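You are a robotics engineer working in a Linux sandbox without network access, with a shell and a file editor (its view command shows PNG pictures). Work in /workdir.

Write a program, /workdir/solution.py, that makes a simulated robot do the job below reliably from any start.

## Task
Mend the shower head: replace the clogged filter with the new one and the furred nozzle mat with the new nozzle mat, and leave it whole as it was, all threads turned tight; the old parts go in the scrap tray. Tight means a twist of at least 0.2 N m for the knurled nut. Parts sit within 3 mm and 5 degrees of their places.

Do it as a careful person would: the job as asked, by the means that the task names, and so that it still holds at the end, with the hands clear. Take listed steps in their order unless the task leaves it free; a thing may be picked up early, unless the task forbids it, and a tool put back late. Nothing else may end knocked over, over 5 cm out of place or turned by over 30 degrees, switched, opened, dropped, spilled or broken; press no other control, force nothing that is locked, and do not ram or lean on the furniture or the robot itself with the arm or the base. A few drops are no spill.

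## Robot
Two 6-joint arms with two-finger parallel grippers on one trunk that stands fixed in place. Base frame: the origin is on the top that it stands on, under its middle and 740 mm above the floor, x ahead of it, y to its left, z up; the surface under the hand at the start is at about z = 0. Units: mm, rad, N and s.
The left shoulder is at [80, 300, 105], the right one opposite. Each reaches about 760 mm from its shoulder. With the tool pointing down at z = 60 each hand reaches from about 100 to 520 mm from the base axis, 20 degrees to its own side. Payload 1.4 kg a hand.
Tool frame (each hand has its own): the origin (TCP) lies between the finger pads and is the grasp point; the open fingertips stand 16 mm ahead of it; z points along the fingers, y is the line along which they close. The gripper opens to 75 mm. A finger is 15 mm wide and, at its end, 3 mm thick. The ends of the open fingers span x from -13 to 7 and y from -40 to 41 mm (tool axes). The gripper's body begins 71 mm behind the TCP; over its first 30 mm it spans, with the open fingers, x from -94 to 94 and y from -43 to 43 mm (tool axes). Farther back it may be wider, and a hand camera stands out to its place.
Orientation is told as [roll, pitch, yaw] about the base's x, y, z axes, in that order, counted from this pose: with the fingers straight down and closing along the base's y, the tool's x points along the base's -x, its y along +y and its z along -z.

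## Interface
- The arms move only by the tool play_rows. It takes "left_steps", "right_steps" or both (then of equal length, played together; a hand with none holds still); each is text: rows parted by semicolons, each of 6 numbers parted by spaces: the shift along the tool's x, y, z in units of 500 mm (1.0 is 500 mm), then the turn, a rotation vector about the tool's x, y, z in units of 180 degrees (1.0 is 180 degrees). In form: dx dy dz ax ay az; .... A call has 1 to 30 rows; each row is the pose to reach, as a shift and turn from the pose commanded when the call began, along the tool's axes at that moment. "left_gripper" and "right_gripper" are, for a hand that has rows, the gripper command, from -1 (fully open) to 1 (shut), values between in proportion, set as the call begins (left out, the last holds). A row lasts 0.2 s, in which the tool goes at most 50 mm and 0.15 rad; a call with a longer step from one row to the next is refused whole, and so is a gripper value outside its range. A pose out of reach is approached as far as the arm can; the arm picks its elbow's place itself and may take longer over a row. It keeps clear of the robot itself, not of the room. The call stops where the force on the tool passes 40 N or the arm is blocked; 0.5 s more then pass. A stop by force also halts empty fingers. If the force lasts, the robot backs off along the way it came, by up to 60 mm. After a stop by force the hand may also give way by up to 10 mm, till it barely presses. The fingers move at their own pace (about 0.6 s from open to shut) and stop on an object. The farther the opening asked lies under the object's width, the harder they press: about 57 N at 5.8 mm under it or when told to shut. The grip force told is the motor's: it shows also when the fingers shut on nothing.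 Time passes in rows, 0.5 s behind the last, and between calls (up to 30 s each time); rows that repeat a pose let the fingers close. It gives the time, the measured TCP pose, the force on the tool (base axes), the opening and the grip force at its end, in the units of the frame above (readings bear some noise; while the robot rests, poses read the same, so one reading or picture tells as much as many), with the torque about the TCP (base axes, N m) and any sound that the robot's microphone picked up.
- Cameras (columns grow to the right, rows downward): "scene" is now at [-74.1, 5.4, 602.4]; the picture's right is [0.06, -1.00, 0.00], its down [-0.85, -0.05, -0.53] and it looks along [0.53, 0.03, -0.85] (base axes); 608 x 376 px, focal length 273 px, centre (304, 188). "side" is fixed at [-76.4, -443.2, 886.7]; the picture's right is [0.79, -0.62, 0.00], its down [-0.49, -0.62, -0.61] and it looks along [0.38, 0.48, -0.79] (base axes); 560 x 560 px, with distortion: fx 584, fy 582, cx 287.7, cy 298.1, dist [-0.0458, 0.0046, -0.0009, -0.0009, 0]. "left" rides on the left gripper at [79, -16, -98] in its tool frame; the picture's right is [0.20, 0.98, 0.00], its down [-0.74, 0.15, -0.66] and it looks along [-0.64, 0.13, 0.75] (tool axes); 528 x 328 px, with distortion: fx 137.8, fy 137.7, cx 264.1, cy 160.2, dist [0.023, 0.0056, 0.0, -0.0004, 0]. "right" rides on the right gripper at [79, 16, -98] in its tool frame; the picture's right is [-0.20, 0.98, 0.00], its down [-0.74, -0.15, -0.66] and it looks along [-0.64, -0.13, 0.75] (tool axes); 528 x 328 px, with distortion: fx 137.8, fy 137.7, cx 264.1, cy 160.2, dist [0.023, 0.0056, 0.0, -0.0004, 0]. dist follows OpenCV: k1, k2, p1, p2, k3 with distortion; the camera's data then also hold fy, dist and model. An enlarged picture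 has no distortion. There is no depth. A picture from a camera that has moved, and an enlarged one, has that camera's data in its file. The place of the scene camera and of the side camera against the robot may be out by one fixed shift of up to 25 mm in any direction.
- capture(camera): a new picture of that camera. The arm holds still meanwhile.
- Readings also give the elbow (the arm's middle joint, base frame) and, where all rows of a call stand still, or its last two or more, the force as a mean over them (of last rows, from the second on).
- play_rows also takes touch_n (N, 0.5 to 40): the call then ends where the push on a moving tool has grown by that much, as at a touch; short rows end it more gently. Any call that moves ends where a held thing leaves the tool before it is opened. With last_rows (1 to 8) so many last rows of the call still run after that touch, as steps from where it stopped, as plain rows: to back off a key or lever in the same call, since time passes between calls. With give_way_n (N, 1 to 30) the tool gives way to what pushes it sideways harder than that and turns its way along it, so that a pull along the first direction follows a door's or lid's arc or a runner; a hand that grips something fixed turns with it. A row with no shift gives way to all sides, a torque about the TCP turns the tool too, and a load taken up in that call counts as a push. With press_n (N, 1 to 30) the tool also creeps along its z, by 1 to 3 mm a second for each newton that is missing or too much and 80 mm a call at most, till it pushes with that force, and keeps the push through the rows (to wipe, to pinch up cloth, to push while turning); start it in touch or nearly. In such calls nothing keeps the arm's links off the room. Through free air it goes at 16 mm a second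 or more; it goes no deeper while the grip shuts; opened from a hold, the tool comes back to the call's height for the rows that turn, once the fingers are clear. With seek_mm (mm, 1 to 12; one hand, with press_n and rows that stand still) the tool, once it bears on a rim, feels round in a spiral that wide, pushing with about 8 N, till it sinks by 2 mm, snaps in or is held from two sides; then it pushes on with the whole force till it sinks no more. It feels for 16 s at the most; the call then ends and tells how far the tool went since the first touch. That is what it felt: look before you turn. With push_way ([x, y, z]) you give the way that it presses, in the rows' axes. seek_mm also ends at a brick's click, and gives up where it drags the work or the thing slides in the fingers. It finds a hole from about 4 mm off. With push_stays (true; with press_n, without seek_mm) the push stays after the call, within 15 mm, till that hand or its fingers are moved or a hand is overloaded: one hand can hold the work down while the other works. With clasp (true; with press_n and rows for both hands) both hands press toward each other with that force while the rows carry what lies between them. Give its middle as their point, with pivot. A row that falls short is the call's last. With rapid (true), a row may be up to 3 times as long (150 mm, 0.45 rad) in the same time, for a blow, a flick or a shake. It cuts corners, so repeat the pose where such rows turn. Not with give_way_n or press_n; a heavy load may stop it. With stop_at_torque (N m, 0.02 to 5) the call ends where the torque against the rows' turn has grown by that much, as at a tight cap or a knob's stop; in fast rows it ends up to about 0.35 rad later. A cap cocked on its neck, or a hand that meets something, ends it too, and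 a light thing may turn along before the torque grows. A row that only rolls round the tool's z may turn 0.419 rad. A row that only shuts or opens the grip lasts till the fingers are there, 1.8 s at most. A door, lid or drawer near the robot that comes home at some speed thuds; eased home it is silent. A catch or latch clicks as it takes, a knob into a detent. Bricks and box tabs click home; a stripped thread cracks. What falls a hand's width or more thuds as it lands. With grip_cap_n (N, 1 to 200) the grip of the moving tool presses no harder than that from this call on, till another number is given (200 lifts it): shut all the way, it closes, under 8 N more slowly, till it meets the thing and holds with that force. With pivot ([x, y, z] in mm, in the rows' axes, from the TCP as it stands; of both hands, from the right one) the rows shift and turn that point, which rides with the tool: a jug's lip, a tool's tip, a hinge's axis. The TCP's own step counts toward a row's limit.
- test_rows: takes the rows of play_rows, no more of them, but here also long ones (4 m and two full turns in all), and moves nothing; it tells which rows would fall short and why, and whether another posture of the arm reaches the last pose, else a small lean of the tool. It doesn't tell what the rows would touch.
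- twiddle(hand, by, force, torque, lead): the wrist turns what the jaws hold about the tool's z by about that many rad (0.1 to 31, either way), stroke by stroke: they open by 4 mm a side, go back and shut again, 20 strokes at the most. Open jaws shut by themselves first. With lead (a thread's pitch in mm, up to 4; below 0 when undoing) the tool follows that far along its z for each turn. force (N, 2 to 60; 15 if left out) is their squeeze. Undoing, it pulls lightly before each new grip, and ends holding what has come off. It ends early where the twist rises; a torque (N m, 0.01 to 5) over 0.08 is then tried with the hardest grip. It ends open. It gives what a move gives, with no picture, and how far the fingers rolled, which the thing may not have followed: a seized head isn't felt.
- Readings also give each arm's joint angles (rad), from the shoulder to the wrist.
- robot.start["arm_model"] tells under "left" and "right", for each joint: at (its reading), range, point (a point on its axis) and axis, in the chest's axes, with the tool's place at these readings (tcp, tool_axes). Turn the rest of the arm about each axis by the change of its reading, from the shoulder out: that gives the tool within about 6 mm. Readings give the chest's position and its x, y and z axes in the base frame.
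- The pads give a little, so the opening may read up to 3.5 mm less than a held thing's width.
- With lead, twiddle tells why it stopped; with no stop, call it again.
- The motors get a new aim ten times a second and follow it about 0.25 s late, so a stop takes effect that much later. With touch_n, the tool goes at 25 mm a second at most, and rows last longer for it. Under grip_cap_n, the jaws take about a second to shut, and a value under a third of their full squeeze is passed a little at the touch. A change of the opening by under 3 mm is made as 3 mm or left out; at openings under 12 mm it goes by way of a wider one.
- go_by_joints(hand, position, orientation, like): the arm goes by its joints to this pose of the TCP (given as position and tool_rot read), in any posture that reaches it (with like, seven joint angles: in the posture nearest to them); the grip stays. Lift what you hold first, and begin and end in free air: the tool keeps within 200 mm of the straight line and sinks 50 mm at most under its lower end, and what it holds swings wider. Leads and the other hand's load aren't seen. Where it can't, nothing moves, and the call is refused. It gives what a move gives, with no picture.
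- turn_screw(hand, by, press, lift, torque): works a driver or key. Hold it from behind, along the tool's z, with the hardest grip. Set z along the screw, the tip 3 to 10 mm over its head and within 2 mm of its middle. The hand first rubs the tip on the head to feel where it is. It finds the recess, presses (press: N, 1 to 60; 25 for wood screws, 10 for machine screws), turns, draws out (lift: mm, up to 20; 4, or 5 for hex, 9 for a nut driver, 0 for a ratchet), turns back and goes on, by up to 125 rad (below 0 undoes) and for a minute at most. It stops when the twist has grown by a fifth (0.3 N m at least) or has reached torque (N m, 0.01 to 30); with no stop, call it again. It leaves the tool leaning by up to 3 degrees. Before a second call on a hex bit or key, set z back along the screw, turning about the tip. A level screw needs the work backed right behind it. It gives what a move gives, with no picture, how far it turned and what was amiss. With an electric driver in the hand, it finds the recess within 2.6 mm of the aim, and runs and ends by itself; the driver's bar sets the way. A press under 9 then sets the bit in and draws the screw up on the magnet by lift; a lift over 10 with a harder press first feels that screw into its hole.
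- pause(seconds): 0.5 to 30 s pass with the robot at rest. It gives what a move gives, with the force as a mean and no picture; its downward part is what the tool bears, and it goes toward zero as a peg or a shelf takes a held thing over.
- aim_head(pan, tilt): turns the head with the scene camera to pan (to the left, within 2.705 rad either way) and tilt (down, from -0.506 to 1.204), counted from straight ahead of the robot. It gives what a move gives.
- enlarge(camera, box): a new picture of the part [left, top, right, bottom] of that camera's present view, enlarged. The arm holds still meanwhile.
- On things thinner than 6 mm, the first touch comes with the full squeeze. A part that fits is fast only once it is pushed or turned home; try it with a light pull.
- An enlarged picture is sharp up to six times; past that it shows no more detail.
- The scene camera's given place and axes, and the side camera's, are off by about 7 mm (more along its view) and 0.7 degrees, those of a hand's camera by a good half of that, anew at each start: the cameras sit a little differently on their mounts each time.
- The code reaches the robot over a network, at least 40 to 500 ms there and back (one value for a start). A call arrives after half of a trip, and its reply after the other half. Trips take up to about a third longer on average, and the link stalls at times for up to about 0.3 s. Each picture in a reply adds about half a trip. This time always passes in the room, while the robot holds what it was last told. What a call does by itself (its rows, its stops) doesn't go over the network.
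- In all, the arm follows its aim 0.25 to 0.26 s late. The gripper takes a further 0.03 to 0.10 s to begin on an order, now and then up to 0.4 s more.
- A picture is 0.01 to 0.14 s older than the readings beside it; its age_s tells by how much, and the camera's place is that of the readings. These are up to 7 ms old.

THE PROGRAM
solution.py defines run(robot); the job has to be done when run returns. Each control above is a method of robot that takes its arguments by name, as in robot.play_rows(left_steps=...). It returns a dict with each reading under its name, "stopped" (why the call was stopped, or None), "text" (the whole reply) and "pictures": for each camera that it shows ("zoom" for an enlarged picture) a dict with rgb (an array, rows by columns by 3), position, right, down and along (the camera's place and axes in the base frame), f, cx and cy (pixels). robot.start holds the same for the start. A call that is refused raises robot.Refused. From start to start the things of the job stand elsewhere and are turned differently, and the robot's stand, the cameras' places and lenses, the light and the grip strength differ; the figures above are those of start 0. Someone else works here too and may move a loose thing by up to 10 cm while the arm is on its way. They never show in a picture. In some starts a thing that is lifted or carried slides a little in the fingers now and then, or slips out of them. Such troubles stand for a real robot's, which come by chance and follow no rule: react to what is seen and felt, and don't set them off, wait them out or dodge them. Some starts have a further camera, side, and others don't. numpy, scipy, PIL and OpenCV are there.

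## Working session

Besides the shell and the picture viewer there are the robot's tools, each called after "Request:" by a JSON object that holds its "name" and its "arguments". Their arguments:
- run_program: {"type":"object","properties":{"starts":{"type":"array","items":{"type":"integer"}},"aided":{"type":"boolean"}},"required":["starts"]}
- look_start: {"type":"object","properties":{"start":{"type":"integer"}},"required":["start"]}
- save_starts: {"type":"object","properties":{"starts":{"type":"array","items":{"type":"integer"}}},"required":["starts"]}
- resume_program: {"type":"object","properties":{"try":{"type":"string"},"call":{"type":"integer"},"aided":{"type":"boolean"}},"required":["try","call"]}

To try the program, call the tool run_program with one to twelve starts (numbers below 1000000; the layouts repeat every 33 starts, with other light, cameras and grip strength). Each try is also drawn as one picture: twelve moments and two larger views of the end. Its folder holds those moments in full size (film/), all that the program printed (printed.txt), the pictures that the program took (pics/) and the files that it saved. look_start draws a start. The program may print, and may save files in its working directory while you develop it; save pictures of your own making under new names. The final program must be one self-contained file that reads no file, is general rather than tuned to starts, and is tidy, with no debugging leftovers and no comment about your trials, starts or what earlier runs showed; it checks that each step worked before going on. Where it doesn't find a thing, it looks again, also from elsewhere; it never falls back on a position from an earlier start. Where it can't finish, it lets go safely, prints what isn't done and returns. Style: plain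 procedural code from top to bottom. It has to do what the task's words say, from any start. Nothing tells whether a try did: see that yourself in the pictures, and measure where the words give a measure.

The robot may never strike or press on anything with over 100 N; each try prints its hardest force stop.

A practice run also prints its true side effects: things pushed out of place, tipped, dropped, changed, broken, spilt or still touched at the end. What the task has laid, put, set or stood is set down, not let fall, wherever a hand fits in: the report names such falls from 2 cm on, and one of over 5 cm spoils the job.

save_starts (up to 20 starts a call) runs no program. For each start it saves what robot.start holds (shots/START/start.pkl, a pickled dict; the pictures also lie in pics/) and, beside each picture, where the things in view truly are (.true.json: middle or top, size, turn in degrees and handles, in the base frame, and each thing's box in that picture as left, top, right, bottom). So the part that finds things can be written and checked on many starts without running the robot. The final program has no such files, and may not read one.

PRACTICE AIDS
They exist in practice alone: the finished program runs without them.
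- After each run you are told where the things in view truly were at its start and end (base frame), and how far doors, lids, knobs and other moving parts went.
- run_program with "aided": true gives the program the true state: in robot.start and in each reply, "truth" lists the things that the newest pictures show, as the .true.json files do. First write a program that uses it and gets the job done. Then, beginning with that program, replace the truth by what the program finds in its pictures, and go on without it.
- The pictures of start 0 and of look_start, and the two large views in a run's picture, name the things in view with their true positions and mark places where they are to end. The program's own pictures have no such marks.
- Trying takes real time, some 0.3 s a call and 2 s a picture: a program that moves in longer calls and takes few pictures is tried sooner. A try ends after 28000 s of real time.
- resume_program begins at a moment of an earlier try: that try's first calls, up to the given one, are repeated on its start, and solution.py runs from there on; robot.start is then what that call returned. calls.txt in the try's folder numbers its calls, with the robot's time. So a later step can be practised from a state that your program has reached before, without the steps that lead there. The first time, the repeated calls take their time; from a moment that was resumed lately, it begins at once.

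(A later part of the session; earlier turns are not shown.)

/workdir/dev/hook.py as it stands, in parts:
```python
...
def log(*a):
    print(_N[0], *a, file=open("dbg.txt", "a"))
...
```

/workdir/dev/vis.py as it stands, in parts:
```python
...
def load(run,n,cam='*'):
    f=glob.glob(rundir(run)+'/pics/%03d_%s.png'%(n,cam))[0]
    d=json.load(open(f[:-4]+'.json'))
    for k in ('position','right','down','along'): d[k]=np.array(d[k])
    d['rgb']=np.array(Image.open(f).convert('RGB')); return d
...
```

```bash
cd /workdir/dev; sed -n 1,470p p3_job.py
```

```text
# ---------------------------------------------------------------- the table

CELL = 4.0
TABLE = grid(np.array([200.0, 0.0, 0.0]), 800, CELL)


def kind_of(name):
    return name.split()[-1]


def radius_of(name):
    return CIRCLES[kind_of(name)][0][0]


def apart(points, place):
    return np.linalg.norm((np.asarray(points) - place)[..., :2], axis=-1)


def room_in(free):
    return np.minimum(cv2.distanceTransform(free.astype(np.uint8), cv2.DIST_L2, 5), len(free)) * CELL


def on_map(cells, points):
    return sample(cells.astype(np.float32), (points - TABLE[0, 0])[..., :2] / CELL)


def stand_place(job, arm, twist=0.0):
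    """The foot of the stud's axis, as this arm reckons it with its hand at this twist."""
    if arm["stand"] is None:
        return job["places"]["head"]
    return arm["stand"]["foot"] + [np.cos(twist), np.sin(twist)] @ arm["stand"]["sway"]


def scene_picture(job, box=None):
    robot = job["robot"]
    reply = robot.enlarge(camera="scene", box=box) if box else robot.capture(camera="scene")
    return moved(prepared(reply["pictures"]["zoom" if box else "scene"]), np.eye(3), job["scene shift"])


def behind_arms(job, picture):
    """The cells of the table that the arms hide in a scene picture."""
    mask = np.zeros(picture["rgb"].shape[:2], np.float32)
    for arm in job["arms"]:
        tcp, axes, _, points = chain(arm, read_joints(arm))
        knots = [np.r_[arm["foot"], 0], *points, tcp, tcp + axes @ arm["camera"]["position"]]
        for point in np.linspace(knots[:-1], knots[1:], 8).reshape(-1, 3):
            depth = (point - picture["position"]) @ picture["along"]
            if depth > 50:
                cv2.circle(mask, project(picture, point).astype(int).tolist(), int(80 * picture["f"] / depth), 1, -1)
    return ~(sample(mask, project(picture, TABLE)) < 0.5)


def map_table(job):
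    """Note where the table is bare and where large unknown things, like the leaflet, stand."""
    picture = scene_picture(job)
    colour, hidden = colours(picture, TABLE), behind_arms(job, picture)
    job["bare"] = is_wood(colour) | job["bare"] & hidden
    unknown = ~(is_wood(colour) | is_red(colour) | hidden)
    for name, place in job["places"].items():
        top = place + (SEAT["head"] if name == "head" else 0) * UP
        sight = top - picture["position"]
        for middle in (place, top - sight * top[2] / sight[2]):
            unknown &= apart(TABLE, middle) > radius_of(name) + 15
    large = cv2.morphologyEx(unknown.astype(np.uint8), cv2.MORPH_OPEN, np.ones((17, 17))) > 0
    job["tall"] = large | job["tall"] & hidden
    return picture


def skyline(job, arm, without=None):
    """The height of what stands on each cell of the table; the leaflet leans back, so it rises in steps."""
    heights = 90 * np.ceil(np.minimum(room_in(job["tall"]) / 45, 3))
    stand = stand_place(job, arm)
    things = [(place, radius_of(name), 16) for name, place in job["places"].items()
              if name != "head" and apart(place, job["places"].get(without, stand)) > 20]
    things += [(stand, 60, 88 if "frame" in job["stack"] else 80), (stand, 16, 110)]
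    things += [(np.r_[other["foot"], 0], 55, 400) for other in job["arms"]]
    for place, radius, top in things:
        heights = np.maximum(heights, top * (apart(TABLE, place) < radius))
    wall = np.abs(tray_gap(TABLE, job["tray"]["place"], job["tray"]["yaw"]) + 2) < 3
    return np.maximum(heights, TRAY_RIM * wall)


def hand_outline(arm, width):
    """Points of the hand as it shuts on this width, and points on its camera's line of sight, in tool axes."""
    side = np.vstack([np.add(FINGER_OUTLINE, [0, width / 2 + gap, 0]) for gap in (-1, 4, 9)] + [BODY_OUTLINE])
    return (np.r_[side * [1, 1, -1], side * [1, -1, -1]] + FINGERTIPS,
            np.linspace(FINGERTIPS, arm["camera"]["position"], 12)[3:])


def grip_options(arm, place, axis):
    """Twists and leans to choose from; for a part that lies askew, those that lean its way."""
    way, tilt = np.arctan2(axis[1], axis[0]) - polar(arm, place)[1], np.arccos(axis[2])
    if not 0 < tilt < 3:
        leans = (MOST_LEAN, -MOST_LEAN) if tilt else LEANS[:1] if arm["held"] else LEANS
        return [(twist, lean) for lean in leans for twist in np.linspace(-1.9, 1.9, 27)]
    options = [(wrapped(way + flip + swerve), -np.cos(flip) * min(tilt, MOST_LEAN) * share)
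               for flip in (0, np.pi) for swerve in (0, -0.04 / tilt, 0.04 / tilt) for share in (1, 0.6, 0.2)]
    return [option for option in options if abs(option[0]) < 1.9]


def rated_grips(job, arm, name, place, axis=UP):
    """The twists and leans for a part at a place, best first, by the room that they leave the hand."""
    kind, heights = kind_of(name), skyline(job, arm, name)
    gaps = {top: room_in(heights < top) - room_in(heights >= top) for top in np.unique(heights)[1:]}
    outline, sight = hand_outline(arm, GRIP_WIDTH[kind])
    place = place + (0 if arm["held"] else GRIP_HEIGHT[kind]) * UP
    grips, present_twist = [], hand_twist(arm)
    for twist, lean in grip_options(arm, place, axis):
        posed = leaning(arm, lean)
        tcp, axes, joint_axes, joint_points = chain(arm, posture(posed, place, twist) + arm["slack"])
        wrist_motor = joint_points[5] + 68 * arm["side"] * joint_axes[5] + 30 * axes[:, 2] + np.outer([-30, 30], joint_axes[4])
        points = np.r_[tcp + np.r_[sight, outline] @ axes.T, wrist_motor][None]
        room = np.min([np.maximum(on_map(gap, points), 2 * (points[..., 2] - top)) for top, gap in gaps.items()], 0)[0]
        score = min(room[len(sight):].min(), 25) + 0.4 * min(room[:len(sight)].min(), 15)
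        score -= 85 * np.arccos(min(1, -axes[2] @ posed["lean"][:, 2]))
        score -= 1.5 * abs(twist - present_twist) + 18 * abs(abs(lean) - min(np.arccos(axis[2]), MOST_LEAN)) ** 0.5
        score -= sum(4 + 25 * np.exp(-6 * (twist - failed) ** 2) for hand, failed in job["failed grips"] if hand == arm["hand"])
        grips.append((score, twist, lean))
    return sorted(grips, reverse=True)


def go_over(job, arm, name, place, axis=UP):
    """Go over a place with the best grip in which the arm can come down to it; gives the twist."""
    make_way(job, arm)
    height, refused = place[2] + 45, []
    around = place + np.r_[ring(6, 30, np.arange(4) * np.pi / 2), ring(6, -3, np.arange(8) * np.pi / 4)]
    for _, twist, lean in rated_grips(job, arm, name, place, axis):
        if all(abs(twist - other[0]) > 0.2 or lean != other[1] for other in refused):
            postures = route(job, arm, place, twist, height, lean)
            if in_reach(arm, postures[::2] + along({**leaning(arm, lean), "joints": postures[-1]}, around, twist)):
                travel(job, arm, place, twist, height, lean)
                return twist
            refused.append((twist, lean))
    job["failed grips"] += [(arm["hand"], twist) for twist, _ in refused]
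    raise Trouble("the %s arm does not reach the place of the %s" % (arm["hand"], name))


def free_spot(job, name, arms):
    """A bare place for a part, in easy reach of these arms, not far to carry and not needed for handing over."""
    map_table(job)
    both_needed = not reaches(arms[0], np.array([job["tray"]["place"], *job["places"].values()]), 40).all()
    heights = skyline(job, arms[0], name)
    room = room_in(job["bare"] & (heights == 0)) - max(radius_of(name), 35)
    cost = apart(TABLE, tip_place(arms[0])) + 15 * np.maximum(0, 35 - room)
    for clear, wanted in ((~job["tall"], 160), (heights < 200, 135), (heights < 50, 100)):
        cost += 4 * np.maximum(0, wanted - room_in(clear))
    for arm in job["arms"]:
        distance, bearing = polar(arm, TABLE)
        if any(arm is user for user in arms):
            cost += 4 * np.maximum(0, np.abs(distance - 290) - 90)
            cost[~reaches(arm, TABLE, 12) | (np.abs(bearing) > 1.7)] = np.inf
        else:
            cost += np.clip(3 * (REACH + 30 - distance), 0, 450 if both_needed else 150)
    cost[room < 5] = np.inf
    if np.isinf(cost.min()):
        raise Trouble("there is no free place for the " + name)
    return TABLE.reshape(-1, 3)[cost.argmin()]


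def safe_height(job, arm, points):
    """The height at which the hand, its load and its wrist pass over everything near these points."""
    stand = stand_place(job, arm)
    over_stand = np.interp(apart(points, stand), [150, 190], [stand[2] + 125 if arm["stand"] else 150, CARRY_HEIGHT])
    over_tall = np.interp(on_map(room_in(~job["tall"]), points[None])[0], [125, 165, 185, 235], [205, 140, 140, 0])
    return np.maximum(over_stand, over_tall)


def leaning(arm, lean):
    """The arm with its hand tipped about the line of its fingers; a load is kept level instead."""
    return arm if arm["held"] else {**arm, "lean": turn([0, lean, 0])}


def route(job, arm, place, twist, height=0.0, lean=0.0):
    """Postures that rise, cross the table and end over a place, at a safe height or the one given.

    The hand turns and leans only on the stretch that is clear of the arm's foot and of the trunk."""
    start, start_twist = tip_place(arm), hand_twist(arm)
    start_lean = hand_pose(arm)[1].T @ pointing_down(hand_yaw(arm))
    swing = turn_between(start_lean, leaning(arm, lean)["lean"])
    count = int(max(apart(start, place) / 18, np.linalg.norm([*swing, twist - start_twist]) / 0.12, (height - start[2]) / 15)) + 2
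    distance, bearing = polar(arm, np.linspace(start, place, count))
    if apart(start, place) > 36 or abs(twist - start_twist) > 0.24:
        distance, bearing = np.maximum(distance, 195), np.maximum(bearing * arm["side"], -1.15) * arm["side"]
    middle = np.r_[arm["foot"], 0] + ring(distance, 0, bearing)
    out = np.linspace(start, middle[0], int(apart(start, middle[0]) / 18) + 1)
    back = np.linspace(place, middle[-1], int(apart(place, middle[-1]) / 18) + 1)[::-1]
    path = np.r_[out, middle, back]
    path[:, 2] = np.maximum(safe_height(job, arm, path), np.linspace(min(start[2], 150), height, len(path)))
    rise = np.linspace(start, path[0], int(abs(path[0, 2] - start[2]) / 12) + 1, endpoint=False)
    shares = np.r_[np.zeros(len(rise) + len(out)), np.linspace(0, 1, count), np.ones(len(back))]
    postures = [arm["joints"]]
    for point, share in zip(np.r_[rise, path], shares):
        posed = {**arm, "lean": turn(share * swing) @ start_lean}
        postures.append(posture(posed, point, start_twist + share * (twist - start_twist), postures[-1]))
    return postures[1:]


def travel(job, arm, place, twist, height=0.0, lean=0.0):
    play(arm, route(job, arm, place, twist, height, lean))
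    arm["lean"] = leaning(arm, lean)["lean"]


def park(job, arm, bearing=0.2):
    if not arm["parked"] or bearing != 0.2:
        travel(job, arm, np.r_[arm["foot"], 0] + ring(195, 0, bearing * arm["side"]), 0.0, 150)
        arm["parked"] = bearing == 0.2


def make_way(job, arm):
    for other in job["arms"]:
        if other is not arm:
            park(job, other)


def reaches(arm, place, spare=0.0):
    """Whether a place is near enough for the arm and not behind the trunk."""
    distance, bearing = polar(arm, place)
    return (distance < REACH - spare) & ((bearing * arm["side"] > -1.35) | (distance < 240))


def nearest_arm(job, place):
    return min(job["arms"], key=lambda arm: polar(arm, place)[0])


# ---------------------------------------------------------------- searching

def views(job):
    """Pictures of the table, from one standpoint after another."""
    for arm in job["arms"]:
        park(job, arm)
    picture = map_table(job)
    yield picture
    rows, columns = picture["rgb"].shape[:2]
    for left, top in ((0.25, 0.25), (0.05, 0.1), (0.45, 0.1), (0.05, 0.45), (0.45, 0.45)):
        yield scene_picture(job, [int(v) for v in np.array([left, top, left + 0.5, top + 0.5]) * [columns, rows, columns, rows]])
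    if "main" in job:
        for twist in (0.0, 1.5, -1.5):
            go_to_stand(job, job["main"], twist, 140)
            yield hand_picture(job["main"])
    for arm in job["arms"]:
        make_way(job, arm)
        for bearing in (0.9, 0.3, -0.3, -0.9):
            park(job, arm, bearing)
            yield hand_picture(arm)
            yield scene_picture(job)
        park(job, arm)
    pan, tilt = job["robot"].start["head pan, tilt"]
    for other_pan in (-0.8, 0.8):
        job["robot"].aim_head(pan=other_pan, tilt=1.0)
        picture = scene_picture(job)
        job["robot"].aim_head(pan=pan, tilt=min(tilt, 1.2))
        yield picture


def looks_like(name, picture, place):
    """Whether the colours on and around a round thing are those of the part."""
    angles, radius = np.arange(0, 6.28, 0.15), radius_of(name)
    inside = colours(picture, place + ring(radius * np.array([[0.45], [0.6], [0.75]]), CIRCLES[kind_of(name)][0][1], angles))
    around = colours(picture, place + ring(radius + np.array([[15], [25]]), 0, angles))
    coolest, warmest = WARMTH[name]
    fitting = (inside[..., 1] > coolest) & (inside[..., 1] < warmest) & ~is_red(inside)
    return fitting.mean() > 0.5 and (is_wood(around) | is_red(around)).mean() > 0.3


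def spot(job, name, picture):
    """Where a picture shows the part, or None."""
    middle = np.array([250.0, 0.0, SEAT["head"] if name == "head" else 0.0])
    score = glint(picture, middle, 650, 2.0) if name == "nut" else roundness(picture, kind_of(name), middle, 650, 2.0)
    points = grid(middle, 650, 2.0)
    taken = [(place, radius_of(other) + 12 * (name == "nut")) for other, place in job["places"].items()
             if other != name and (kind_of(name), other) != ("mat", "frame")]
    taken += [(place, 20) for place in job["false leads"]] + [(np.zeros(3), 70)]
    for at in peaks(score, 15, 9):
        place = points[at]
        free = all(apart(place, other) > radius for other, radius in taken)
        alike = score[at] > 0.5 if name == "nut" else score[at] > 0.45 and looks_like(name, picture, place)
        if free and alike and 110 < polar(nearest_arm(job, place), place)[0] < 600:
            return place * [1, 1, 0]
    return None


def false_lead(job, name, why):
    """Give a part's supposed place up, so that it is sought elsewhere; gives the trouble to raise."""
    job["false leads"].append(job["places"].pop(name))
    job["failed grips"] = []
    return Trouble(why)


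def find(job, names):
    """Look for these things till all are found."""
    missing = list(names)
    for picture in views(job):
        for name in list(missing):
            if name == "tray":
                found = fit_tray(picture, TABLE[200, 200], 700, [-8], np.arange(0, np.pi, 0.05))
            else:
                found = spot(job, name, picture)
            if found is not None:
                (job if name == "tray" else job["places"])[name] = found
                missing.remove(name)
        if not missing:
            return
    job["false leads"] = []
    raise Trouble("found no " + " and no ".join(missing))


# ---------------------------------------------------------------- measuring from close by

def look(arm, name, guess, half, depth):
    """Fit a part in a new picture of the hand's camera, passing over the old one for the new and the new for the old."""
    kind, picture = kind_of(name), hand_picture(arm, guess, radius_of(name) + half + 10)
    fit = fit_any_way(picture, kind, guess, half, depth)
    if name != kind and (face_warmth(fit) < NEW_IF_COOLER[kind]) != name.startswith("new"):
        blank_out(picture, fit["place"], radius_of(name))
        fit = fit_any_way(picture, kind, guess, half, depth)
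    return fit


def look_at_loose(arm, name, guess, half):
    """Fit a loose part. The nut is sought in a thin layer only, as hubs look like it from another distance."""
    fit = look(arm, name, guess, half, 8 if name == "nut" else 4 * (half // 12))
    if name == "nut" and fit["share"] < 0.8 and guess[2] < 50:
        lying = fit_lying_nut(fit["picture"], guess, half)
        if lying["share"] > 0.5:
            return lying
    return fit


def look_around(job, arm, name, place):
    """Fit a loose part near a place, on the table or on top of the shower head."""
    stand = stand_place(job, arm, hand_twist(arm))
    fit = look_at_loose(arm, name, np.r_[place[:2], 4], 60)
    if apart(place, stand) < 75:
        on_top = look_at_loose(arm, name, stand + 88 * UP, 60)
        seated = apart(on_top["place"], stand) < 12 and on_top["place"][2] - stand[2] < 90
        likelier = on_top["share"] > max(fit["share"], 0.65 * (name == "nut"))
        if likelier and apart(on_top["place"], stand) < 62 and not seated:
            return on_top
    return fit


def sight_tray(job, arm):
    """Measure the tray anew, past what the hand holds; tells whether it is where it was thought to be."""
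    before, picture = job["tray"], hand_picture(arm)
    if arm["held"]:
        blank_out(picture, tip_place(arm), radius_of(arm["held"]))
    seen = fit_tray(picture, before["place"] * [1, 1, 0], 260, np.arange(-16, 17, 4), before["yaw"] + np.linspace(-0.6, 0.6, 25))
    if seen is None:
        find(job, ["tray"])
        return False
    job["tray"] = seen
    return apart(seen["place"], before["place"]) < 9


def level_by(arm, fit, trust=1.0):
    """Put the tilt that a level thing seems to have down to the wrist; gives the thing's place anew."""
    joints = read_joints(arm)
    tcp, axes, joint_axes, _ = chain(arm, joints + arm["slack"])
    change = np.zeros(7)
    change[4:6] = np.linalg.solve(joint_axes[4:6, :2].T, np.cross(fit["axes"][:, 2], UP)[:2])
    arm["slack"] = np.clip(arm["slack"] + trust * change, -0.2, 0.2)
    new_tcp, new_axes = hand_pose(arm)
    return new_tcp + new_axes @ ((fit["place"] - tcp) @ axes)


def reset_level(arm):
    """Go back to the wrist's error as found at the stand, which is sure to be level."""
    arm["slack"] = arm["stand"]["slack"] if arm["stand"] else np.zeros(7)


def go_to_stand(job, arm, twist, height=0.0):
    make_way(job, arm)
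    reset_level(arm)
    travel(job, arm, stand_place(job, arm, twist), twist, height)


def look_at_stand(arm, kind, foot, half, depth):
    fit = look(arm, kind, foot + SEAT[kind] * UP, half, depth)
    if fit["share"] < 0.45:
        raise Trouble("the %s is not seen on the stand" % kind)
    return fit


def fit_on_stud(picture, foot, kinds):
    """The best fit of one of these parts, on its seat or caught on the stud's shoulder."""
    levels = [(kind, SEAT[kind]) for kind in kinds]
    levels += [(kind, STUD_SHOULDER - HOLE_HEIGHT[kind]) for kind in kinds if kind in HOLE_HEIGHT]
    fit = max((fit_part(picture, kind, foot + level * UP, 4, 0) for kind, level in levels), key=lambda fit: fit["share"])
    return {**fit, "foot": foot, "miss": fit["place"] - foot - SEAT[fit["kind"]] * UP}


def learn_stand(job, arm, twists):
    """Measure the stand with this arm by its uppermost wide part, at each of these twists of the hand."""
    kind = ("bowl", "bowl", "mat", "frame", "head")[len(job["stack"])]
    go_to_stand(job, arm, twists[0])
    foot, feet = level_by(arm, look_at_stand(arm, kind, stand_place(job, arm), 60, 20)) - SEAT[kind] * UP, []
    for twist in twists:
        glide(arm, foot + 122 * UP, twist)
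        fit = look_at_stand(arm, kind, foot, 16, 8)
        feet.append((fit["place"] if feet else level_by(arm, fit)) - SEAT[kind] * UP)
    terms = np.c_[np.full(len(twists), 1000.0), np.cos(twists), np.sin(twists)]
    solution = np.linalg.lstsq(terms, np.array(feet), rcond=None)[0]
    arm["stand"] = dict(slack=arm["slack"], foot=1000 * solution[0], sway=solution[1:], looks=0)


def check_stand(job, arm):
    """Fit the uppermost part under the nut; the rigid parts also refine the stand's place."""
    twist = WORK_TWIST * arm["side"]
    if arm["stand"] is None:
        learn_stand(job, arm, [twist])
    go_to_stand(job, arm, twist)
    stand, foot = arm["stand"], stand_place(job, arm, twist)
    play(arm, shaken(posture(arm, foot + 119 * UP, twist, arm["joints"])), 75)
    picture = hand_picture(arm, foot + SEAT["frame"] * UP, 82)
    fit = fit_on_stud(picture, foot, ["head"] if "nut" in job["stack"] else ["bowl", "mat", "frame"])
    if fit["kind"] != "mat" and fit["share"] > 0.55 and np.linalg.norm(fit["miss"] * [1, 1, 2]) < 4:
        stand["looks"] += 1
        stand["foot"] = stand["foot"] + fit["miss"] / min(stand["looks"], 3)
    if fit["kind"] == "bowl":
        inside = fit_on_stud(picture, foot, ["filter"])
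        return inside if inside["share"] > 0.4 else fit
    return fit


def check_grip(arm):
    """Measure how the held part sits in the fingers; a nut that is being righted shows no clear outline."""
    kind = kind_of(arm["held"])
    if kind == "nut" and not arm["level"]:
        return
    tcp, axes = hand_pose(arm)
    fit = look(arm, kind, tip_place(arm), 12, 8)
    if fit["share"] < 0.3:
        raise Trouble("the %s is not seen in the hand" % arm["held"])
    tip = (fit["place"] - tcp) @ axes
    if tip[2] > FINGERTIPS[2] - 2:
        arm["tip"] = tip
    if kind in ("mat", "frame"):
        arm["lean"] = lean_of(fit["axes"][:, 2], axes)
        arm["spin"] = (mat_yaw(fit) + np.pi / 6 if kind == "mat" else frame_yaw(fit)) - hand_yaw(arm)


# ---------------------------------------------------------------- taking and setting down

def holds(arm, name):
    return -4.5 < reading(arm, "opening") - GRIP_WIDTH[kind_of(name)] < 1.5


def note_held(arm, name, level=True):
    arm["held"], arm["level"] = name, level
    arm["tip"] = FINGERTIPS + (GRIP_HEIGHT[kind_of(name)] if name else 0) * arm["lean"][:, 2]


def grasp(arm, name, grip, twist):
    """Bring the fingertips down round a part to the place of the grip, and shut them."""
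    grip = grip + 4 * abs(arm["lean"][0, 2]) * UP
    set_fingers(arm, GRIP_WIDTH[kind_of(name)] + 18)
    glide(arm, grip + 20 * UP, twist, 12)
    settle(arm, grip + 20 * UP, twist, 1.5)
    glide(arm, grip, twist, 5)
    if tip_place(arm)[2] > grip[2] + 6:
        raise Trouble("the fingers do not get down beside the " + name)
    settle(arm, grip, twist, 1.0)
    set_fingers(arm, 0)
    if not holds(arm, name):
        let_go(arm, name)
        raise Trouble("the fingers did not get the " + name)
```

```bash
cd /workdir/dev; sed -n 471,930p p3_job.py
```

```text
def let_go(arm, name):
    set_fingers(arm, min(75, max(GRIP_WIDTH[kind_of(name)], reading(arm, "opening")) + 16))
    note_held(arm, None)
    glide(arm, tip_place(arm) + 25 * UP, hand_twist(arm), 6)


def lay_down(arm, place, twist):
    """Set the held part down at a place; gives where it lies."""
    name = arm["held"]
    start = place + (18 + 15 * abs(arm["lean"][0, 2])) * UP
    glide(arm, start, twist, 10)
    if not place[2] - 28 < sink(arm, start, twist, place[2] - 30) < start[2] - 1:
        raise Trouble("the %s finds no level rest" % name)
    place = tip_place(arm)
    let_go(arm, name)
    return place


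def set_aside(job, arm, also_for=()):
    name = arm["held"]
    place = free_spot(job, name, [arm, *also_for])
    twist = go_over(job, arm, name, place)
    check_grip(arm)
    job["places"][name] = lay_down(arm, place, twist)


def sight_part(job, arm, name, fit):
    """Note where a fitted part lies; gives its place and its axis."""
    exact = arm["stand"] and fit["kind"] == kind_of(name)
    askew = fit["axes"][2, 2] < np.cos(0.07 if exact else 0.22) and name != "nut"
    trust = 1.0 if radius_of(name) > 50 else 0.5 * (name != "nut" and arm["stand"] is None)
    job["places"][name] = level_by(arm, fit, 0.0 if askew or fit["place"][2] > 50 else trust)
    return job["places"][name], fit["axes"][:, 2] if askew else UP


def close_in(job, arm, name):
    """Bring the open hand over a loose part, looking till it lies right under it; gives the twist and the last fit."""
    kind, place, axis, misses = kind_of(name), job["places"][name], UP, 0
    place = np.r_[place[:2], 88 * (apart(place, stand_place(job, arm)) < 60)]
    for _ in range(8):
        twist = go_over(job, arm, name, place, axis)
        set_fingers(arm, GRIP_WIDTH[kind] + 18)
        first = look_around(job, arm, name, place)
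        if first["share"] < 0.35 + 0.15 * (kind == "nut"):
            job["failed grips"].append((arm["hand"], twist))
            misses += 1
            if misses == 3:
                break
            continue
        before, axis_before = place, axis
        place, axis = sight_part(job, arm, name, first)
        by_tray = tray_gap(place, job["tray"]["place"], job["tray"]["yaw"]) < 40
        if apart(place, before) > 12 or axis @ axis_before < np.cos(0.15) or by_tray and not sight_tray(job, arm):
            continue
        job["failed grips"].append((arm["hand"], twist))
        if first["kind"] == "lying nut":
            return twist, first
        glide(arm, place + (28 + 20 * np.arccos(axis[2])) * UP, twist, 12)
        second = look_at_loose(arm, name, place, 25)
        if second["share"] > 0.6 * first["share"] and apart(second["place"], place) < 12:
            return twist, second
    raise false_lead(job, name, "the %s is not where it was thought to be" % name)


def grasp_tumbled_nut(job, arm, fit):
    """Grip a nut that lies on its cap or on its side with a leaning hand; gives the twist and the nut's axis."""
    place, axis = fit["place"] * [1, 1, 0], -UP
    if fit["kind"] == "lying nut":
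        travel(job, arm, place, wrapped(np.arctan2(*fit["way"][1::-1]) - polar(arm, place)[1], np.pi))
        fit = fit_lying_nut(hand_picture(arm, place, 55), place, 20)
        place, axis = fit["place"], -fit["way"] if shows_bore(fit) else fit["way"]
    twist = go_over(job, arm, "nut", place, axis)
    place = place + 7 * hand_pose(arm)[1][:, 2] * [1, 1, 0]
    set_fingers(arm, 54)
    glide(arm, place + 32 * UP, twist, 10)
    settle(arm, place + 32 * UP, twist, 1.5)
    glide(arm, place + (sink(arm, place + 30 * UP, twist, -12) + 3) * UP, twist)
    set_fingers(arm, 0)
    if not holds(arm, "nut"):
        raise Trouble("the fingers did not get the nut")
    return twist, axis


def pick_up(job, arm, name):
    """Take a loose part up, and note whether it lay level, and so is fit to be used as it is held."""
    kind = kind_of(name)
    if arm["stand"] is None and apart(job["places"][name], job["places"]["head"]) < 150:
        learn_stand(job, arm, [WORK_TWIST * arm["side"]])
    reset_level(arm)
    twist, fit = close_in(job, arm, name)
    place, axis = sight_part(job, arm, name, fit)
    if name == "new filter" and face_warmth(fit) < WARMTH[name][0]:
        raise Trouble("the new filter lies upside down")
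    clear = place[2] < 50 and (kind != "nut" or fit["share"] > 0.8)
    if kind == "nut" and place[2] > 50:
        place[2] = max(place[2], stand_place(job, arm)[2] + SEAT["frame"] + 6)
    if fit["kind"] == "lying nut" or kind == "nut" and clear and is_upturned(fit):
        twist, axis = grasp_tumbled_nut(job, arm, fit)
    else:
        grasp(arm, name, place + (GRIP_HEIGHT[kind] + 4) * axis + 4 * hand_pose(arm)[1][:, 2], twist)
    note_held(arm, name, clear and axis[2] == 1)
    job["bare"] |= apart(TABLE, job["places"].pop(name)) < radius_of(name) + 25
    failed, job["failed grips"] = job["failed grips"], []
    glide(arm, tip_place(arm) + 22 * UP, twist, 6)
    if axis[2] < 1:
        arm["lean"] = lean_of(axis, hand_pose(arm)[1])
        go_over(job, arm, name, place)
    elif not clear:
        job["failed grips"] = failed
    check_grip(arm)


def grip_on_stud(job, arm, name):
    """Get the uppermost part on the stud into the hand, undoing it if it is the nut."""
    kind, twist = kind_of(name), WORK_TWIST * arm["side"]
    fit = check_stand(job, arm)
    if kind == "nut":
        job.setdefault("spokes", frame_yaw(fit))
        unscrew(job, arm)
    else:
        raised = fit["miss"][2] * (fit["kind"] == kind and fit["miss"][2] > SEAT_PLAY[kind])
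        grasp(arm, name, stand_place(job, arm, twist) + (SEAT[kind] + raised + GRIP_HEIGHT[kind]) * UP, twist)
    note_held(arm, job["stack"].pop())


def take_off(job, arm, name):
    """Take the uppermost part off the stud."""
    grip_on_stud(job, arm, name)
    twist = hand_twist(arm)
    foot = stand_place(job, arm, twist)
    if name == "frame":
        # A mat that rises with the frame is shaken off while the stud still guides it.
        for height in (STUD_TOP - 3, STUD_TOP + 2, STUD_TOP + 7):
            glide(arm, foot + height * UP, twist, 3)
            settle(arm, foot + height * UP, twist, 0.8)
    glide(arm, foot + (STUD_TOP + (27 if name == "frame" else 12)) * UP, twist, 3)
    if not holds(arm, name):
        raise Trouble("the %s stayed on the stud" % name)


def find_again(job, name):
    """Look for a lost part; a mat may have clung to the frame, which then has to be lifted off it."""
    find(job, [name])
    places = job["places"]
    if kind_of(name) == "mat" and "frame" in places and apart(places[name], places["frame"]) < 45:
        places[name] = places["frame"]
        move_part(job, "frame", set_aside)


def choose_taker(job, arm, name):
    """The arm that is to take a part up: this one, unless the other is much better placed."""
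    head = job["places"]["head"]
    if name in job["stack"]:
        return arm if reaches(arm, head, 20) else job["main"]
    if name not in job["places"]:
        find_again(job, name)
    place = job["places"][name]
    if apart(place, head) < 50:
        return job["main"]
    able = [other for other in job["arms"] if reaches(other, place)] or [nearest_arm(job, place)]
    ratings = [rated_grips(job, other, name, place)[0][0] + 14 * (other is arm) for other in able]
    if max(ratings) < -300:
        raise false_lead(job, name, "no hand gets at the " + name)
    return able[np.argmax(ratings)]


def fetch(job, arm, name):
    """Get a part upright into this hand, by way of a free place on the table if need be."""
    for _ in range(5):
        taker = next((other for other in job["arms"] if other["held"] == name), None)
        if taker is None:
            taker = choose_taker(job, arm, name)
            (take_off if name in job["stack"] else pick_up)(job, taker, name)
        if taker is arm and arm["level"] and arm["lean"][2, 2] > np.cos(0.1):
            return
        set_aside(job, taker, [arm])
    raise Trouble("the %s cannot be handed over" % name)


def scrap_place(job, arm):
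    """Where the held part is to lie: the mat toward one end of the tray and the filter at the other."""
    tray, is_mat = job["tray"], arm["held"] == "old mat"
    ways = ring(np.array([1, -1]), 0, tray["yaw"])
    if is_mat:
        job["filter end"] = min(ways, key=lambda way: abs(polar(arm, tray["place"] + 60 * way)[0] - 300))
    way = max(ways, key=lambda way: way @ job["filter end"])
    return tray["place"] + (-24 if is_mat else 60) * way + TRAY_FLOOR * UP


def scrap(job, arm):
    """Lay the held part on the tray's floor, having seen the tray from high up and from close by."""
    name = arm["held"]
    for _ in range(3):
        go_over(job, arm, name, job["tray"]["place"] + 75 * UP)
        if sight_tray(job, arm):
            break
    for _ in range(4):
        go_over(job, arm, name, scrap_place(job, arm))
        check_grip(arm)
        if sight_tray(job, arm):
            break
    else:
        raise Trouble("the tray is not seen under the hand")
    place = job["places"][name] = lay_down(arm, scrap_place(job, arm), hand_twist(arm))
    glide(arm, place + 60 * UP, hand_twist(arm))
    sight_tray(job, arm)
    if tray_gap(place, job["tray"]["place"], job["tray"]["yaw"]) > 5 - radius_of(name):
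        raise Trouble("the %s does not lie in the tray" % name)


# ---------------------------------------------------------------- the stud and its thread

def search_pattern(step):
    """Offsets to try in turn round a hole's expected place."""
    return ring(step * np.sqrt(np.arange(10) / 2), 0, np.arange(10) * 2.4)


def mounting_twist(job, arm, near):
    """The twist near this one at which the held part has the turn that the shower head's parts had."""
    period = {"mat": np.pi / 3, "frame": 2 * np.pi / 3}.get(kind_of(arm["held"]))
    if period is None:
        return near
    twist = near + wrapped(job["spokes"] - arm["spin"] - polar(arm, stand_place(job, arm, near))[1] - near, period)
    return twist - np.sign(twist) * period * (abs(twist) > 1.9)


def thread_on(job, arm):
    """Work the held part down the stud, minding how it sits in the fingers; tells whether it is on the stud."""
    kind = kind_of(arm["held"])
    mouth, seated = STUD_TOP - HOLE_HEIGHT[kind], SEAT[kind] + SEAT_PLAY[kind]
    for offset in search_pattern(1.5):
        check_grip(arm)
        twist = mounting_twist(job, arm, hand_twist(arm))
        foot = stand_place(job, arm, twist) + offset
        height = tip_place(arm)[2] - foot[2]
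        if height < seated and abs(twist - hand_twist(arm)) < 0.04:
            break
        start = foot + (mouth + 5 if height > mouth - 4 else height + 2) * UP
        glide(arm, start, twist, 4)
        if height > mouth - 4:
            settle(arm, start, twist)
        height = work_down(arm, start, twist, foot[2] + seated) - foot[2]
    return height < mouth - 4


def mount(job, arm):
    """Put the held part on its seat and see that it lies there."""
    name, kind = arm["held"], kind_of(arm["held"])
    if apart(tip_place(arm), stand_place(job, arm, hand_twist(arm))) > 10:
        go_to_stand(job, arm, mounting_twist(job, arm, WORK_TWIST * arm["side"]))
    if not thread_on(job, arm):
        set_aside(job, arm)
        raise Trouble("the %s does not go onto the stud" % name)
    job["stack"].append(name)
    let_go(arm, name)
    fit = check_stand(job, arm)
    if fit["kind"] != kind or abs(fit["miss"][2]) > SEAT_PLAY[kind]:
        raise Trouble("the %s does not sit on its seat" % name)


def roll(job, arm, twists, heights, offset=0.0, **limits):
    """Turn the hand about the stud from one twist and height to another."""
    count = int(abs(twists[1] - twists[0]) / 0.14) + 2
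    twists = np.linspace(*twists, count)
    places = [stand_place(job, arm, twist) + offset + height * UP for twist, height in zip(twists, np.linspace(*heights, count))]
    play(arm, along(arm, places, twists), **limits)


def grip_nut(job, arm, twist, raised):
    """Take a new grip on the nut, which stands so far over its seat; gives the height of the grip."""
    height = SEAT["nut"] + GRIP_HEIGHT["nut"] + raised
    set_fingers(arm, 50)
    roll(job, arm, (hand_twist(arm), twist), (tip_place(arm)[2] - stand_place(job, arm, twist)[2], height))
    for _ in range(3):
        settle(arm, stand_place(job, arm, twist) + height * UP, twist, 1.2)
        set_fingers(arm, 0)
        if holds(arm, "nut"):
            return height
        height += 2 if reading(arm, "opening") > GRIP_WIDTH["nut"] else -3
        set_fingers(arm, 50)
    raise Trouble("the fingers do not get the nut")


def comes_off(arm):
    """Pull lightly on the nut; the hand stays up if the nut follows."""
    start, twist, joints = tip_place(arm), hand_twist(arm), arm["joints"]
    glide(arm, start + 8 * UP, twist, 3)
    if tip_place(arm)[2] - start[2] > 4 and holds(arm, "nut"):
        return True
    play(arm, [joints] * 2)
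    return False


def unscrew(job, arm):
    """Undo the nut stroke by stroke till it comes off."""
    lead = PITCH * STROKE / np.pi
    for stroke in range(30):
        height = grip_nut(job, arm, -STROKE, min(0.9 * lead * stroke, 7))
        roll(job, arm, (-STROKE, STROKE), (height, height + lead))
        if comes_off(arm):
            return
    raise Trouble("the nut does not come off")


def start_nut(job, arm):
    """Set the held nut on the stud and turn it till its thread has taken."""
    for offset in search_pattern(2.2)[:7]:
        go_to_stand(job, arm, STROKE)
        foot = stand_place(job, arm, STROKE) + offset
        glide(arm, foot + (STUD_TOP + 8) * UP, STROKE)
        settle(arm, foot + (STUD_TOP + 6) * UP, STROKE)
        height = sink(arm, foot + (STUD_TOP + 6) * UP, STROKE, foot[2] + SEAT["nut"]) - foot[2]
        if height < SEAT["nut"] + 1:
            continue
        if height > STUD_TOP + 4:
            break
        roll(job, arm, (STROKE, -STROKE), (height - 4, height - 5), offset)
        roll(job, arm, (-STROKE, -STROKE), (height - 5, height - 1), offset)
        if not comes_off(arm):
            job["stack"].append("nut")
            let_go(arm, "nut")
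            return
    set_aside(job, arm)
    raise Trouble("the nut's thread does not take")


def tighten(job, arm):
    """Run the nut down till it has stood against the torque in two strokes running."""
    lead, free_torques, firm = PITCH * STROKE / np.pi, [], 0
    while firm < 2:
        raised = max(0, 6.5 - lead * len(free_torques))
        height = grip_nut(job, arm, STROKE, raised)
        try:
            roll(job, arm, (STROKE, -STROKE), (height, height - min(lead, raised)), stop_at_torque=TIGHT)
        except Trouble:
            pass
        torque = reading(arm, "ft_torque")[2]
        if "torque" in str(arm["reply"]["stopped"]) or torque > np.median(free_torques[:8] or torque) + TIGHT:
            firm += 1
        else:
            free_torques, firm = free_torques + [torque], 0
        if len(free_torques) > 24:
            raise Trouble("the nut does not come tight")
    let_go(arm, "nut")
    if len(free_torques) < 8:
        raise Trouble("the nut binds before it is down")


def fasten(job, arm):
    start_nut(job, arm)
    tighten(job, arm)


# ---------------------------------------------------------------- the job

def on_stud(arm, name, fit):
    """Whether the part is the uppermost on the stud: the nut by feel, the others by a fit of the stand."""
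    if name != "nut":
        return fit["kind"] == kind_of(name) and fit["share"] > (0.4 if fit["kind"] == "filter" else 0.55)
    glide(arm, fit["foot"] + (SEAT["nut"] + 9) * UP, hand_twist(arm), 5)
    set_fingers(arm, 18)
    felt = holds(arm, name)
    let_go(arm, name)
    return felt


def recover(job, name):
    """Take stock after a mishap: is the part in a hand, on the stud or loose?"""
    for arm in job["arms"]:
        if arm["held"] and holds(arm, name):
            return
        if arm["held"]:
            job["places"][name] = tip_place(arm)
        if arm["held"] or reading(arm, "grip_force") > 5:
            let_go(arm, name)
    if name in job["stack"]:
        job["stack"].remove(name)
        job["places"][name] = job["places"]["head"]
    if name in job["places"] and apart(job["places"][name], job["places"]["head"]) < 35:
        fit = check_stand(job, job["main"])
        if on_stud(job["main"], name, fit):
            job["stack"].append(name)
        if name in job["stack"] or (kind_of(name), fit["kind"]) == ("mat", "filter"):
            del job["places"][name]


def move_part(job, name, put):
    """Bring one part to where it belongs, trying again after a mishap."""
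    job["false leads"], job["failed grips"] = [], []
    for attempt in range(10):
        arm = job["main"]
        if put is scrap and not reaches(arm, job["tray"]["place"], 20):
            arm = nearest_arm(job, job["tray"]["place"])
        try:
            if attempt:
                recover(job, name)
            if put is mount and name in job["stack"]:
                grip_on_stud(job, arm, name)
            fetch(job, arm, name)
            put(job, arm)
            return
        except Trouble:
            if attempt == 9:
                raise


def prepare(job):
    """Clear the view, calibrate the hands' cameras and find the things of the job."""
    for arm in job["arms"]:
        start = tip_place(arm)
        glide(arm, np.r_[start[:2], max(start[2], 135)], hand_twist(arm))
        glide(arm, np.r_[arm["foot"], 150] + ring(195, 0, 0.2 * arm["side"]), 0.0, 30)
        calibrate_camera(arm)
        glide(arm, tip_place(arm), 0.0)
        arm["parked"] = True
    find(job, ["head"])
    arm = job["main"] = nearest_arm(job, job["places"]["head"])
    learn_stand(job, arm, [0.0, -STROKE * arm["side"], STROKE * arm["side"]])
    job["scene shift"] = (stand_place(job, arm) - job["places"]["head"]) * [1, 1, 0]
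    job["places"]["head"] = job["places"]["head"] + job["scene shift"]
    find(job, ["tray", "new mat", "new filter"])
    map_table(job)


def withdraw(job, arm):
    """Set down what the hand still holds and take the hand clear."""
    try:
        if arm["held"] and arm["held"] not in job["stack"]:
            set_aside(job, arm)
        set_fingers(arm, 75)
        park(job, arm)
    except (Trouble, job["robot"].Refused) as trouble:
        print("The %s hand is not back in its place: %s." % (arm["hand"], trouble))


def run(robot):
    job = {"robot": robot, "arms": [make_arm(robot, "left"), make_arm(robot, "right")],
           "stack": ["old filter", "old mat", "frame", "nut"], "places": {}, "false leads": [], "failed grips": [],
           "scene shift": np.zeros(3), "bare": np.zeros(TABLE.shape[:2], bool), "tall": np.zeros(TABLE.shape[:2], bool)}
    steps = [("unscrewing the nut", "nut", set_aside), ("taking the frame off", "frame", set_aside),
             ("scrapping the furred mat", "old mat", scrap), ("scrapping the clogged filter", "old filter", scrap),
             ("fitting the new filter", "new filter", mount), ("fitting the new mat", "new mat", mount),
             ("refitting the frame", "frame", mount), ("tightening the nut", "nut", fasten)]
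    try:
        prepare(job)
        while steps:
            move_part(job, *steps[0][1:])
            del steps[0]
        print("The shower head is mended.")
    except (Trouble, robot.Refused) as trouble:
        print("Not done: %s, because %s." % (", ".join(step[0] for step in steps), trouble))
    for arm in sorted(job["arms"], key=lambda arm: arm["parked"]):
        withdraw(job, arm)
```

```bash
cd /workdir/dev; cat hook.py; ls /workdir; ls /workdir/runs 2>/dev/null | tail -5; cat lg.py
```

```text
# ---- development hook
import pickle as _pk, time as _tm
np.set_printoptions(precision=2, suppress=True, linewidth=200)
_N = [0]; _T = {}
def log(*a):
    print(_N[0], *a, file=open("dbg.txt", "a"))
class _Spy:
    def __init__(s, r): s.r = r; s.start = r.start; s.Refused = r.Refused; _pk.dump((0, 'start', {}, _strip(r.start)), open('log.pkl', 'ab'))
    def __getattr__(s, n):
        def f(**k):
            _N[0] += 1
            r = getattr(s.r, n)(**k)
            _pk.dump((_N[0], n, k, _strip(r)), open('log.pkl', 'ab'))
            for t in r.get('truth', []):
                if 'centre' in t and 'leaf' not in t['name']:
                    v = [int(x) for x in (*t['centre'], t['yaw'], t['tilt'])]
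                    if _T.get(t['name']) != v: _T[t['name']] = v; log('      TRUTH', t['name'], v)
            if r.get('stopped'): log('STOPPED', r['stopped'])
            x = [l for l in r['text'].split('\n') if l.strip() and not l.startswith(('left_', 'right_', 'chest', 'head pan', 't:', 'right joints', 'left joints', 'stops so far', 'stopped in'))]
            if x and n == 'play_rows': log('TEXT', x)
            return r
        return f
def _strip(r):
    d = {k: v for k, v in r.items() if k != 'pictures'}
    d['pictures'] = {c: {k: v for k, v in p.items() if k != 'rgb'} for c, p in r.get('pictures', {}).items()}
    return d
_run = run
def run(robot):
    _run(_Spy(robot))
def _brief(v):
        if 'hand' in v: return v['hand'][0].upper()
        if 'arms' in v: return ''
        if 'share' in v: return 'fit%s tilt%s %.2f' % (v['place'].round(1), np.degrees(turn_between(np.eye(3), v['axes']))[:2].round(1), v['share'])
        if 'rgb' in v: return 'pic'
        return '{' + ' '.join(_brief(x) for x in v.values()) + '}'
    if isinstance(v, np.ndarray): return str(v.round(1)) if v.size < 8 else 'arr'
    if isinstance(v, (float, np.floating)): return '%.2f' % v
    if v is ASKEW: return 'ASKEW'
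    if isinstance(v, (tuple, list)): return '(' + ' '.join(_brief(x) for x in v) + ')'
    return getattr(v, '__name__', str(v))
_D = [0]
def _wrap(n, pre=False):
    f = globals()[n]
    def g(*a, **k):
        head = ' ' * _D[0] + n + ' ' + ' '.join(_brief(x) for x in a)
        if pre: log(head)
        _D[0] += 1
        try: r = f(*a, **k)
        except Trouble as e:
            if not hasattr(e, 'told'): log(head, 'TROUBLE', e); e.told = 1
            raise
        finally: _D[0] -= 1
        arm = next((x for x in a if isinstance(x, dict) and 'hand' in x), None)
        x = ''
        if n in ('work_up', 'settle', 'rub', 'sink', 'roll', 'comes_off', 'grasp', 'grip_nut'): x = 'at%s F%s Tz%.2f o%.1f g%.0f' % (tip_place(arm).round(1), reading(arm, 'force').round(), reading(arm, 'ft_torque')[2], reading(arm, 'opening'), reading(arm, 'grip_force'))
        if n == 'check_grip': x = 'tip%s lean%s spin%.1f' % (arm['tip'].round(1), np.degrees(turn_between(np.eye(3), arm['lean']))[:2].round(1), np.degrees(arm['spin']))
        if n == 'level_by': x = np.degrees(arm['slack'][4:6]).round(1)
        if n in ('fit_part', 'fit_tray'):
            p = {k: v for k, v in a[0].items() if k != 'tones'}; p['rgb'] = cv2.imencode('.png', p['rgb'])[1]
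            _pk.dump((p, a[1:], r and {k: v for k, v in r.items() if k != 'picture'}), open('fit_%04d_%s.pkl' % (_N[0], a[1] if n == 'fit_part' else 'tray'), 'wb'))
        if n in ('fit_lying_nut',):
            p = {k: v for k, v in a[0].items() if k != 'tones'}; p['rgb'] = cv2.imencode('.png', p['rgb'])[1]
            _pk.dump((p, a[1:], r), open('%s_%04d.pkl' % (n, _N[0]), 'wb'))
        if not pre: log(head, '->', _brief(r) if r is not None else '', x)
        return r
    g.__name__ = n; globals()[n] = g
for _n in 'move_part pick_up take_off set_aside scrap mount start_nut tighten find check_stand recover'.split():
    if _n in globals(): _wrap(_n, True)
for _n in 'work_up fit_part fit_tray spot settle sink roll comes_off grasp check_grip level_by free_spot go_over choose_taker rub lens_shift frame_yaw fit_lying_nut shows_bore is_upturned grasp_tumbled_nut sight_tray'.split():
    if _n in globals(): _wrap(_n)

_mt = map_table
def map_table(job):
    r = _mt(job); cv2.imwrite('map_%04d.png' % _N[0], np.dstack([job['bare'] * 120, job['bare'] * 120, job['tall'] * 255]).astype(np.uint8)); return r
_rg = rated_grips
def rated_grips(job, arm, *a):
    r = _rg(job, arm, *a); log('   rated', arm['hand'], np.round(r[0], 1)); return r
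dev
pics
runs
shots
solution.py
start0
038_start15
038_start18
038_start2
038_start7
038_start9
import sys,re,glob
# lg.py RUN START from to [regex] [-v regex]
run,start,lo,hi=map(int,sys.argv[1:5]); inc=sys.argv[5] if len(sys.argv)>5 else '.'; exc=sys.argv[6] if len(sys.argv)>6 else 'best_twist|level_by|check_stand|move_part|lens_shift|frame_yaw'
L=[l for l in open('/workdir/runs/%03d_start%d/dbg.txt'%(run,start)) if l[0].isdigit() and lo<=int(l.split()[0])<=hi and re.search(inc,l) and not re.search(exc,l)]
for i,l in enumerate(L):
    if 'TRUTH' in l and i+1<len(L) and 'TRUTH' in L[i+1] and l.split('[')[0].split()[1:]==L[i+1].split('[')[0].split()[1:] and inc!='TRUTH': continue
    l=re.sub(r'\s+',' ',l).replace('[ ','[').replace(' ]',']').replace('fit_part pic ','').replace('TRUTH','T'); l=re.sub(r'(\d)\.(?=[ \]])',r'\1',l)
    print(l[:150])
```

```bash
cd /workdir/dev; cat > t60.py <<'E'
import glob,pickle,re,numpy as np
res=[]
for d in sorted(glob.glob('/workdir/runs/03[2-8]_start*')):
    try: L=open(d+'/dbg.txt').read().split('\n')
    except: continue
    calls={}
    f=open(d+'/log.pkl','rb')
    while True:
        try: n,name,k,r=pickle.load(f)
        except: break
        calls[n]=(name,k,r)
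    phase='un'
    for l in L:
        if 'start_nut' in l: phase='st'
        if 'take_off' in l: phase='un'
        m=re.match(r'(\d+)\s+comes_off (\w) -> (\w+)',l)
        if m:
            n=int(m[1]); h={'L':'left','R':'right'}[m[2]]; t=m[3]=='True'
            g=n if t else n-1
            if g-1 not in calls: continue
            res.append((phase,t,calls[g][2][h+'_position'][2]-calls[g-1][2][h+'_position'][2],d[-11:],n,calls[g][2][h+'_force'][2]))
for ph in('un','st'):
    for t in(False,True):
        x=np.array([r[2] for r in res if r[0]==ph and r[1]==t])
        F=np.array([r[5] for r in res if r[0]==ph and r[1]==t])
        print(ph,t,len(x),np.percentile(x,[0,1,5,50,95,99,100]).round(1),np.percentile(F,[0,5,50,95,100]).round(1))
print([ (r[0],round(r[2],1),r[3],r[4]) for r in res if not r[1] and r[2]>1.3][:40])
E
python3 t60.py
```

```text
un False 717 [-0.3 -0.2 -0.1  0.3  0.7  3.2  3.9] [-13.   -8.8  -6.2  -2.5  -0.2]
un True 59 [4.  4.1 4.2 5.3 7.  7.3 7.4] [-4.3 -3.5 -1.5 -0.3  0.5]
st False 45 [0.  0.  0.1 0.3 0.6 1.3 1.9] [-11.3  -9.8  -7.7  -4.9  -0.9]
st True 5 [6.5 6.5 6.7 7.9 8.2 8.2 8.2] [-3.2 -2.9 -1.3 -0.3 -0.2]
[('un', 3.6, '/033_start3', 129), ('st', 1.9, '/033_start4', 527), ('un', 3.7, '034_start28', 154), ('un', 3.9, '035_start81', 148), ('un', 3.3, '035_start83', 127), ('un', 2.9, '037_start29', 129), ('un', 3.8, '037_start29', 136), ('un', 3.5, '038_start11', 126), ('un', 3.9, '038_start12', 142), ('un', 3.4, '038_start15', 144)]
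```

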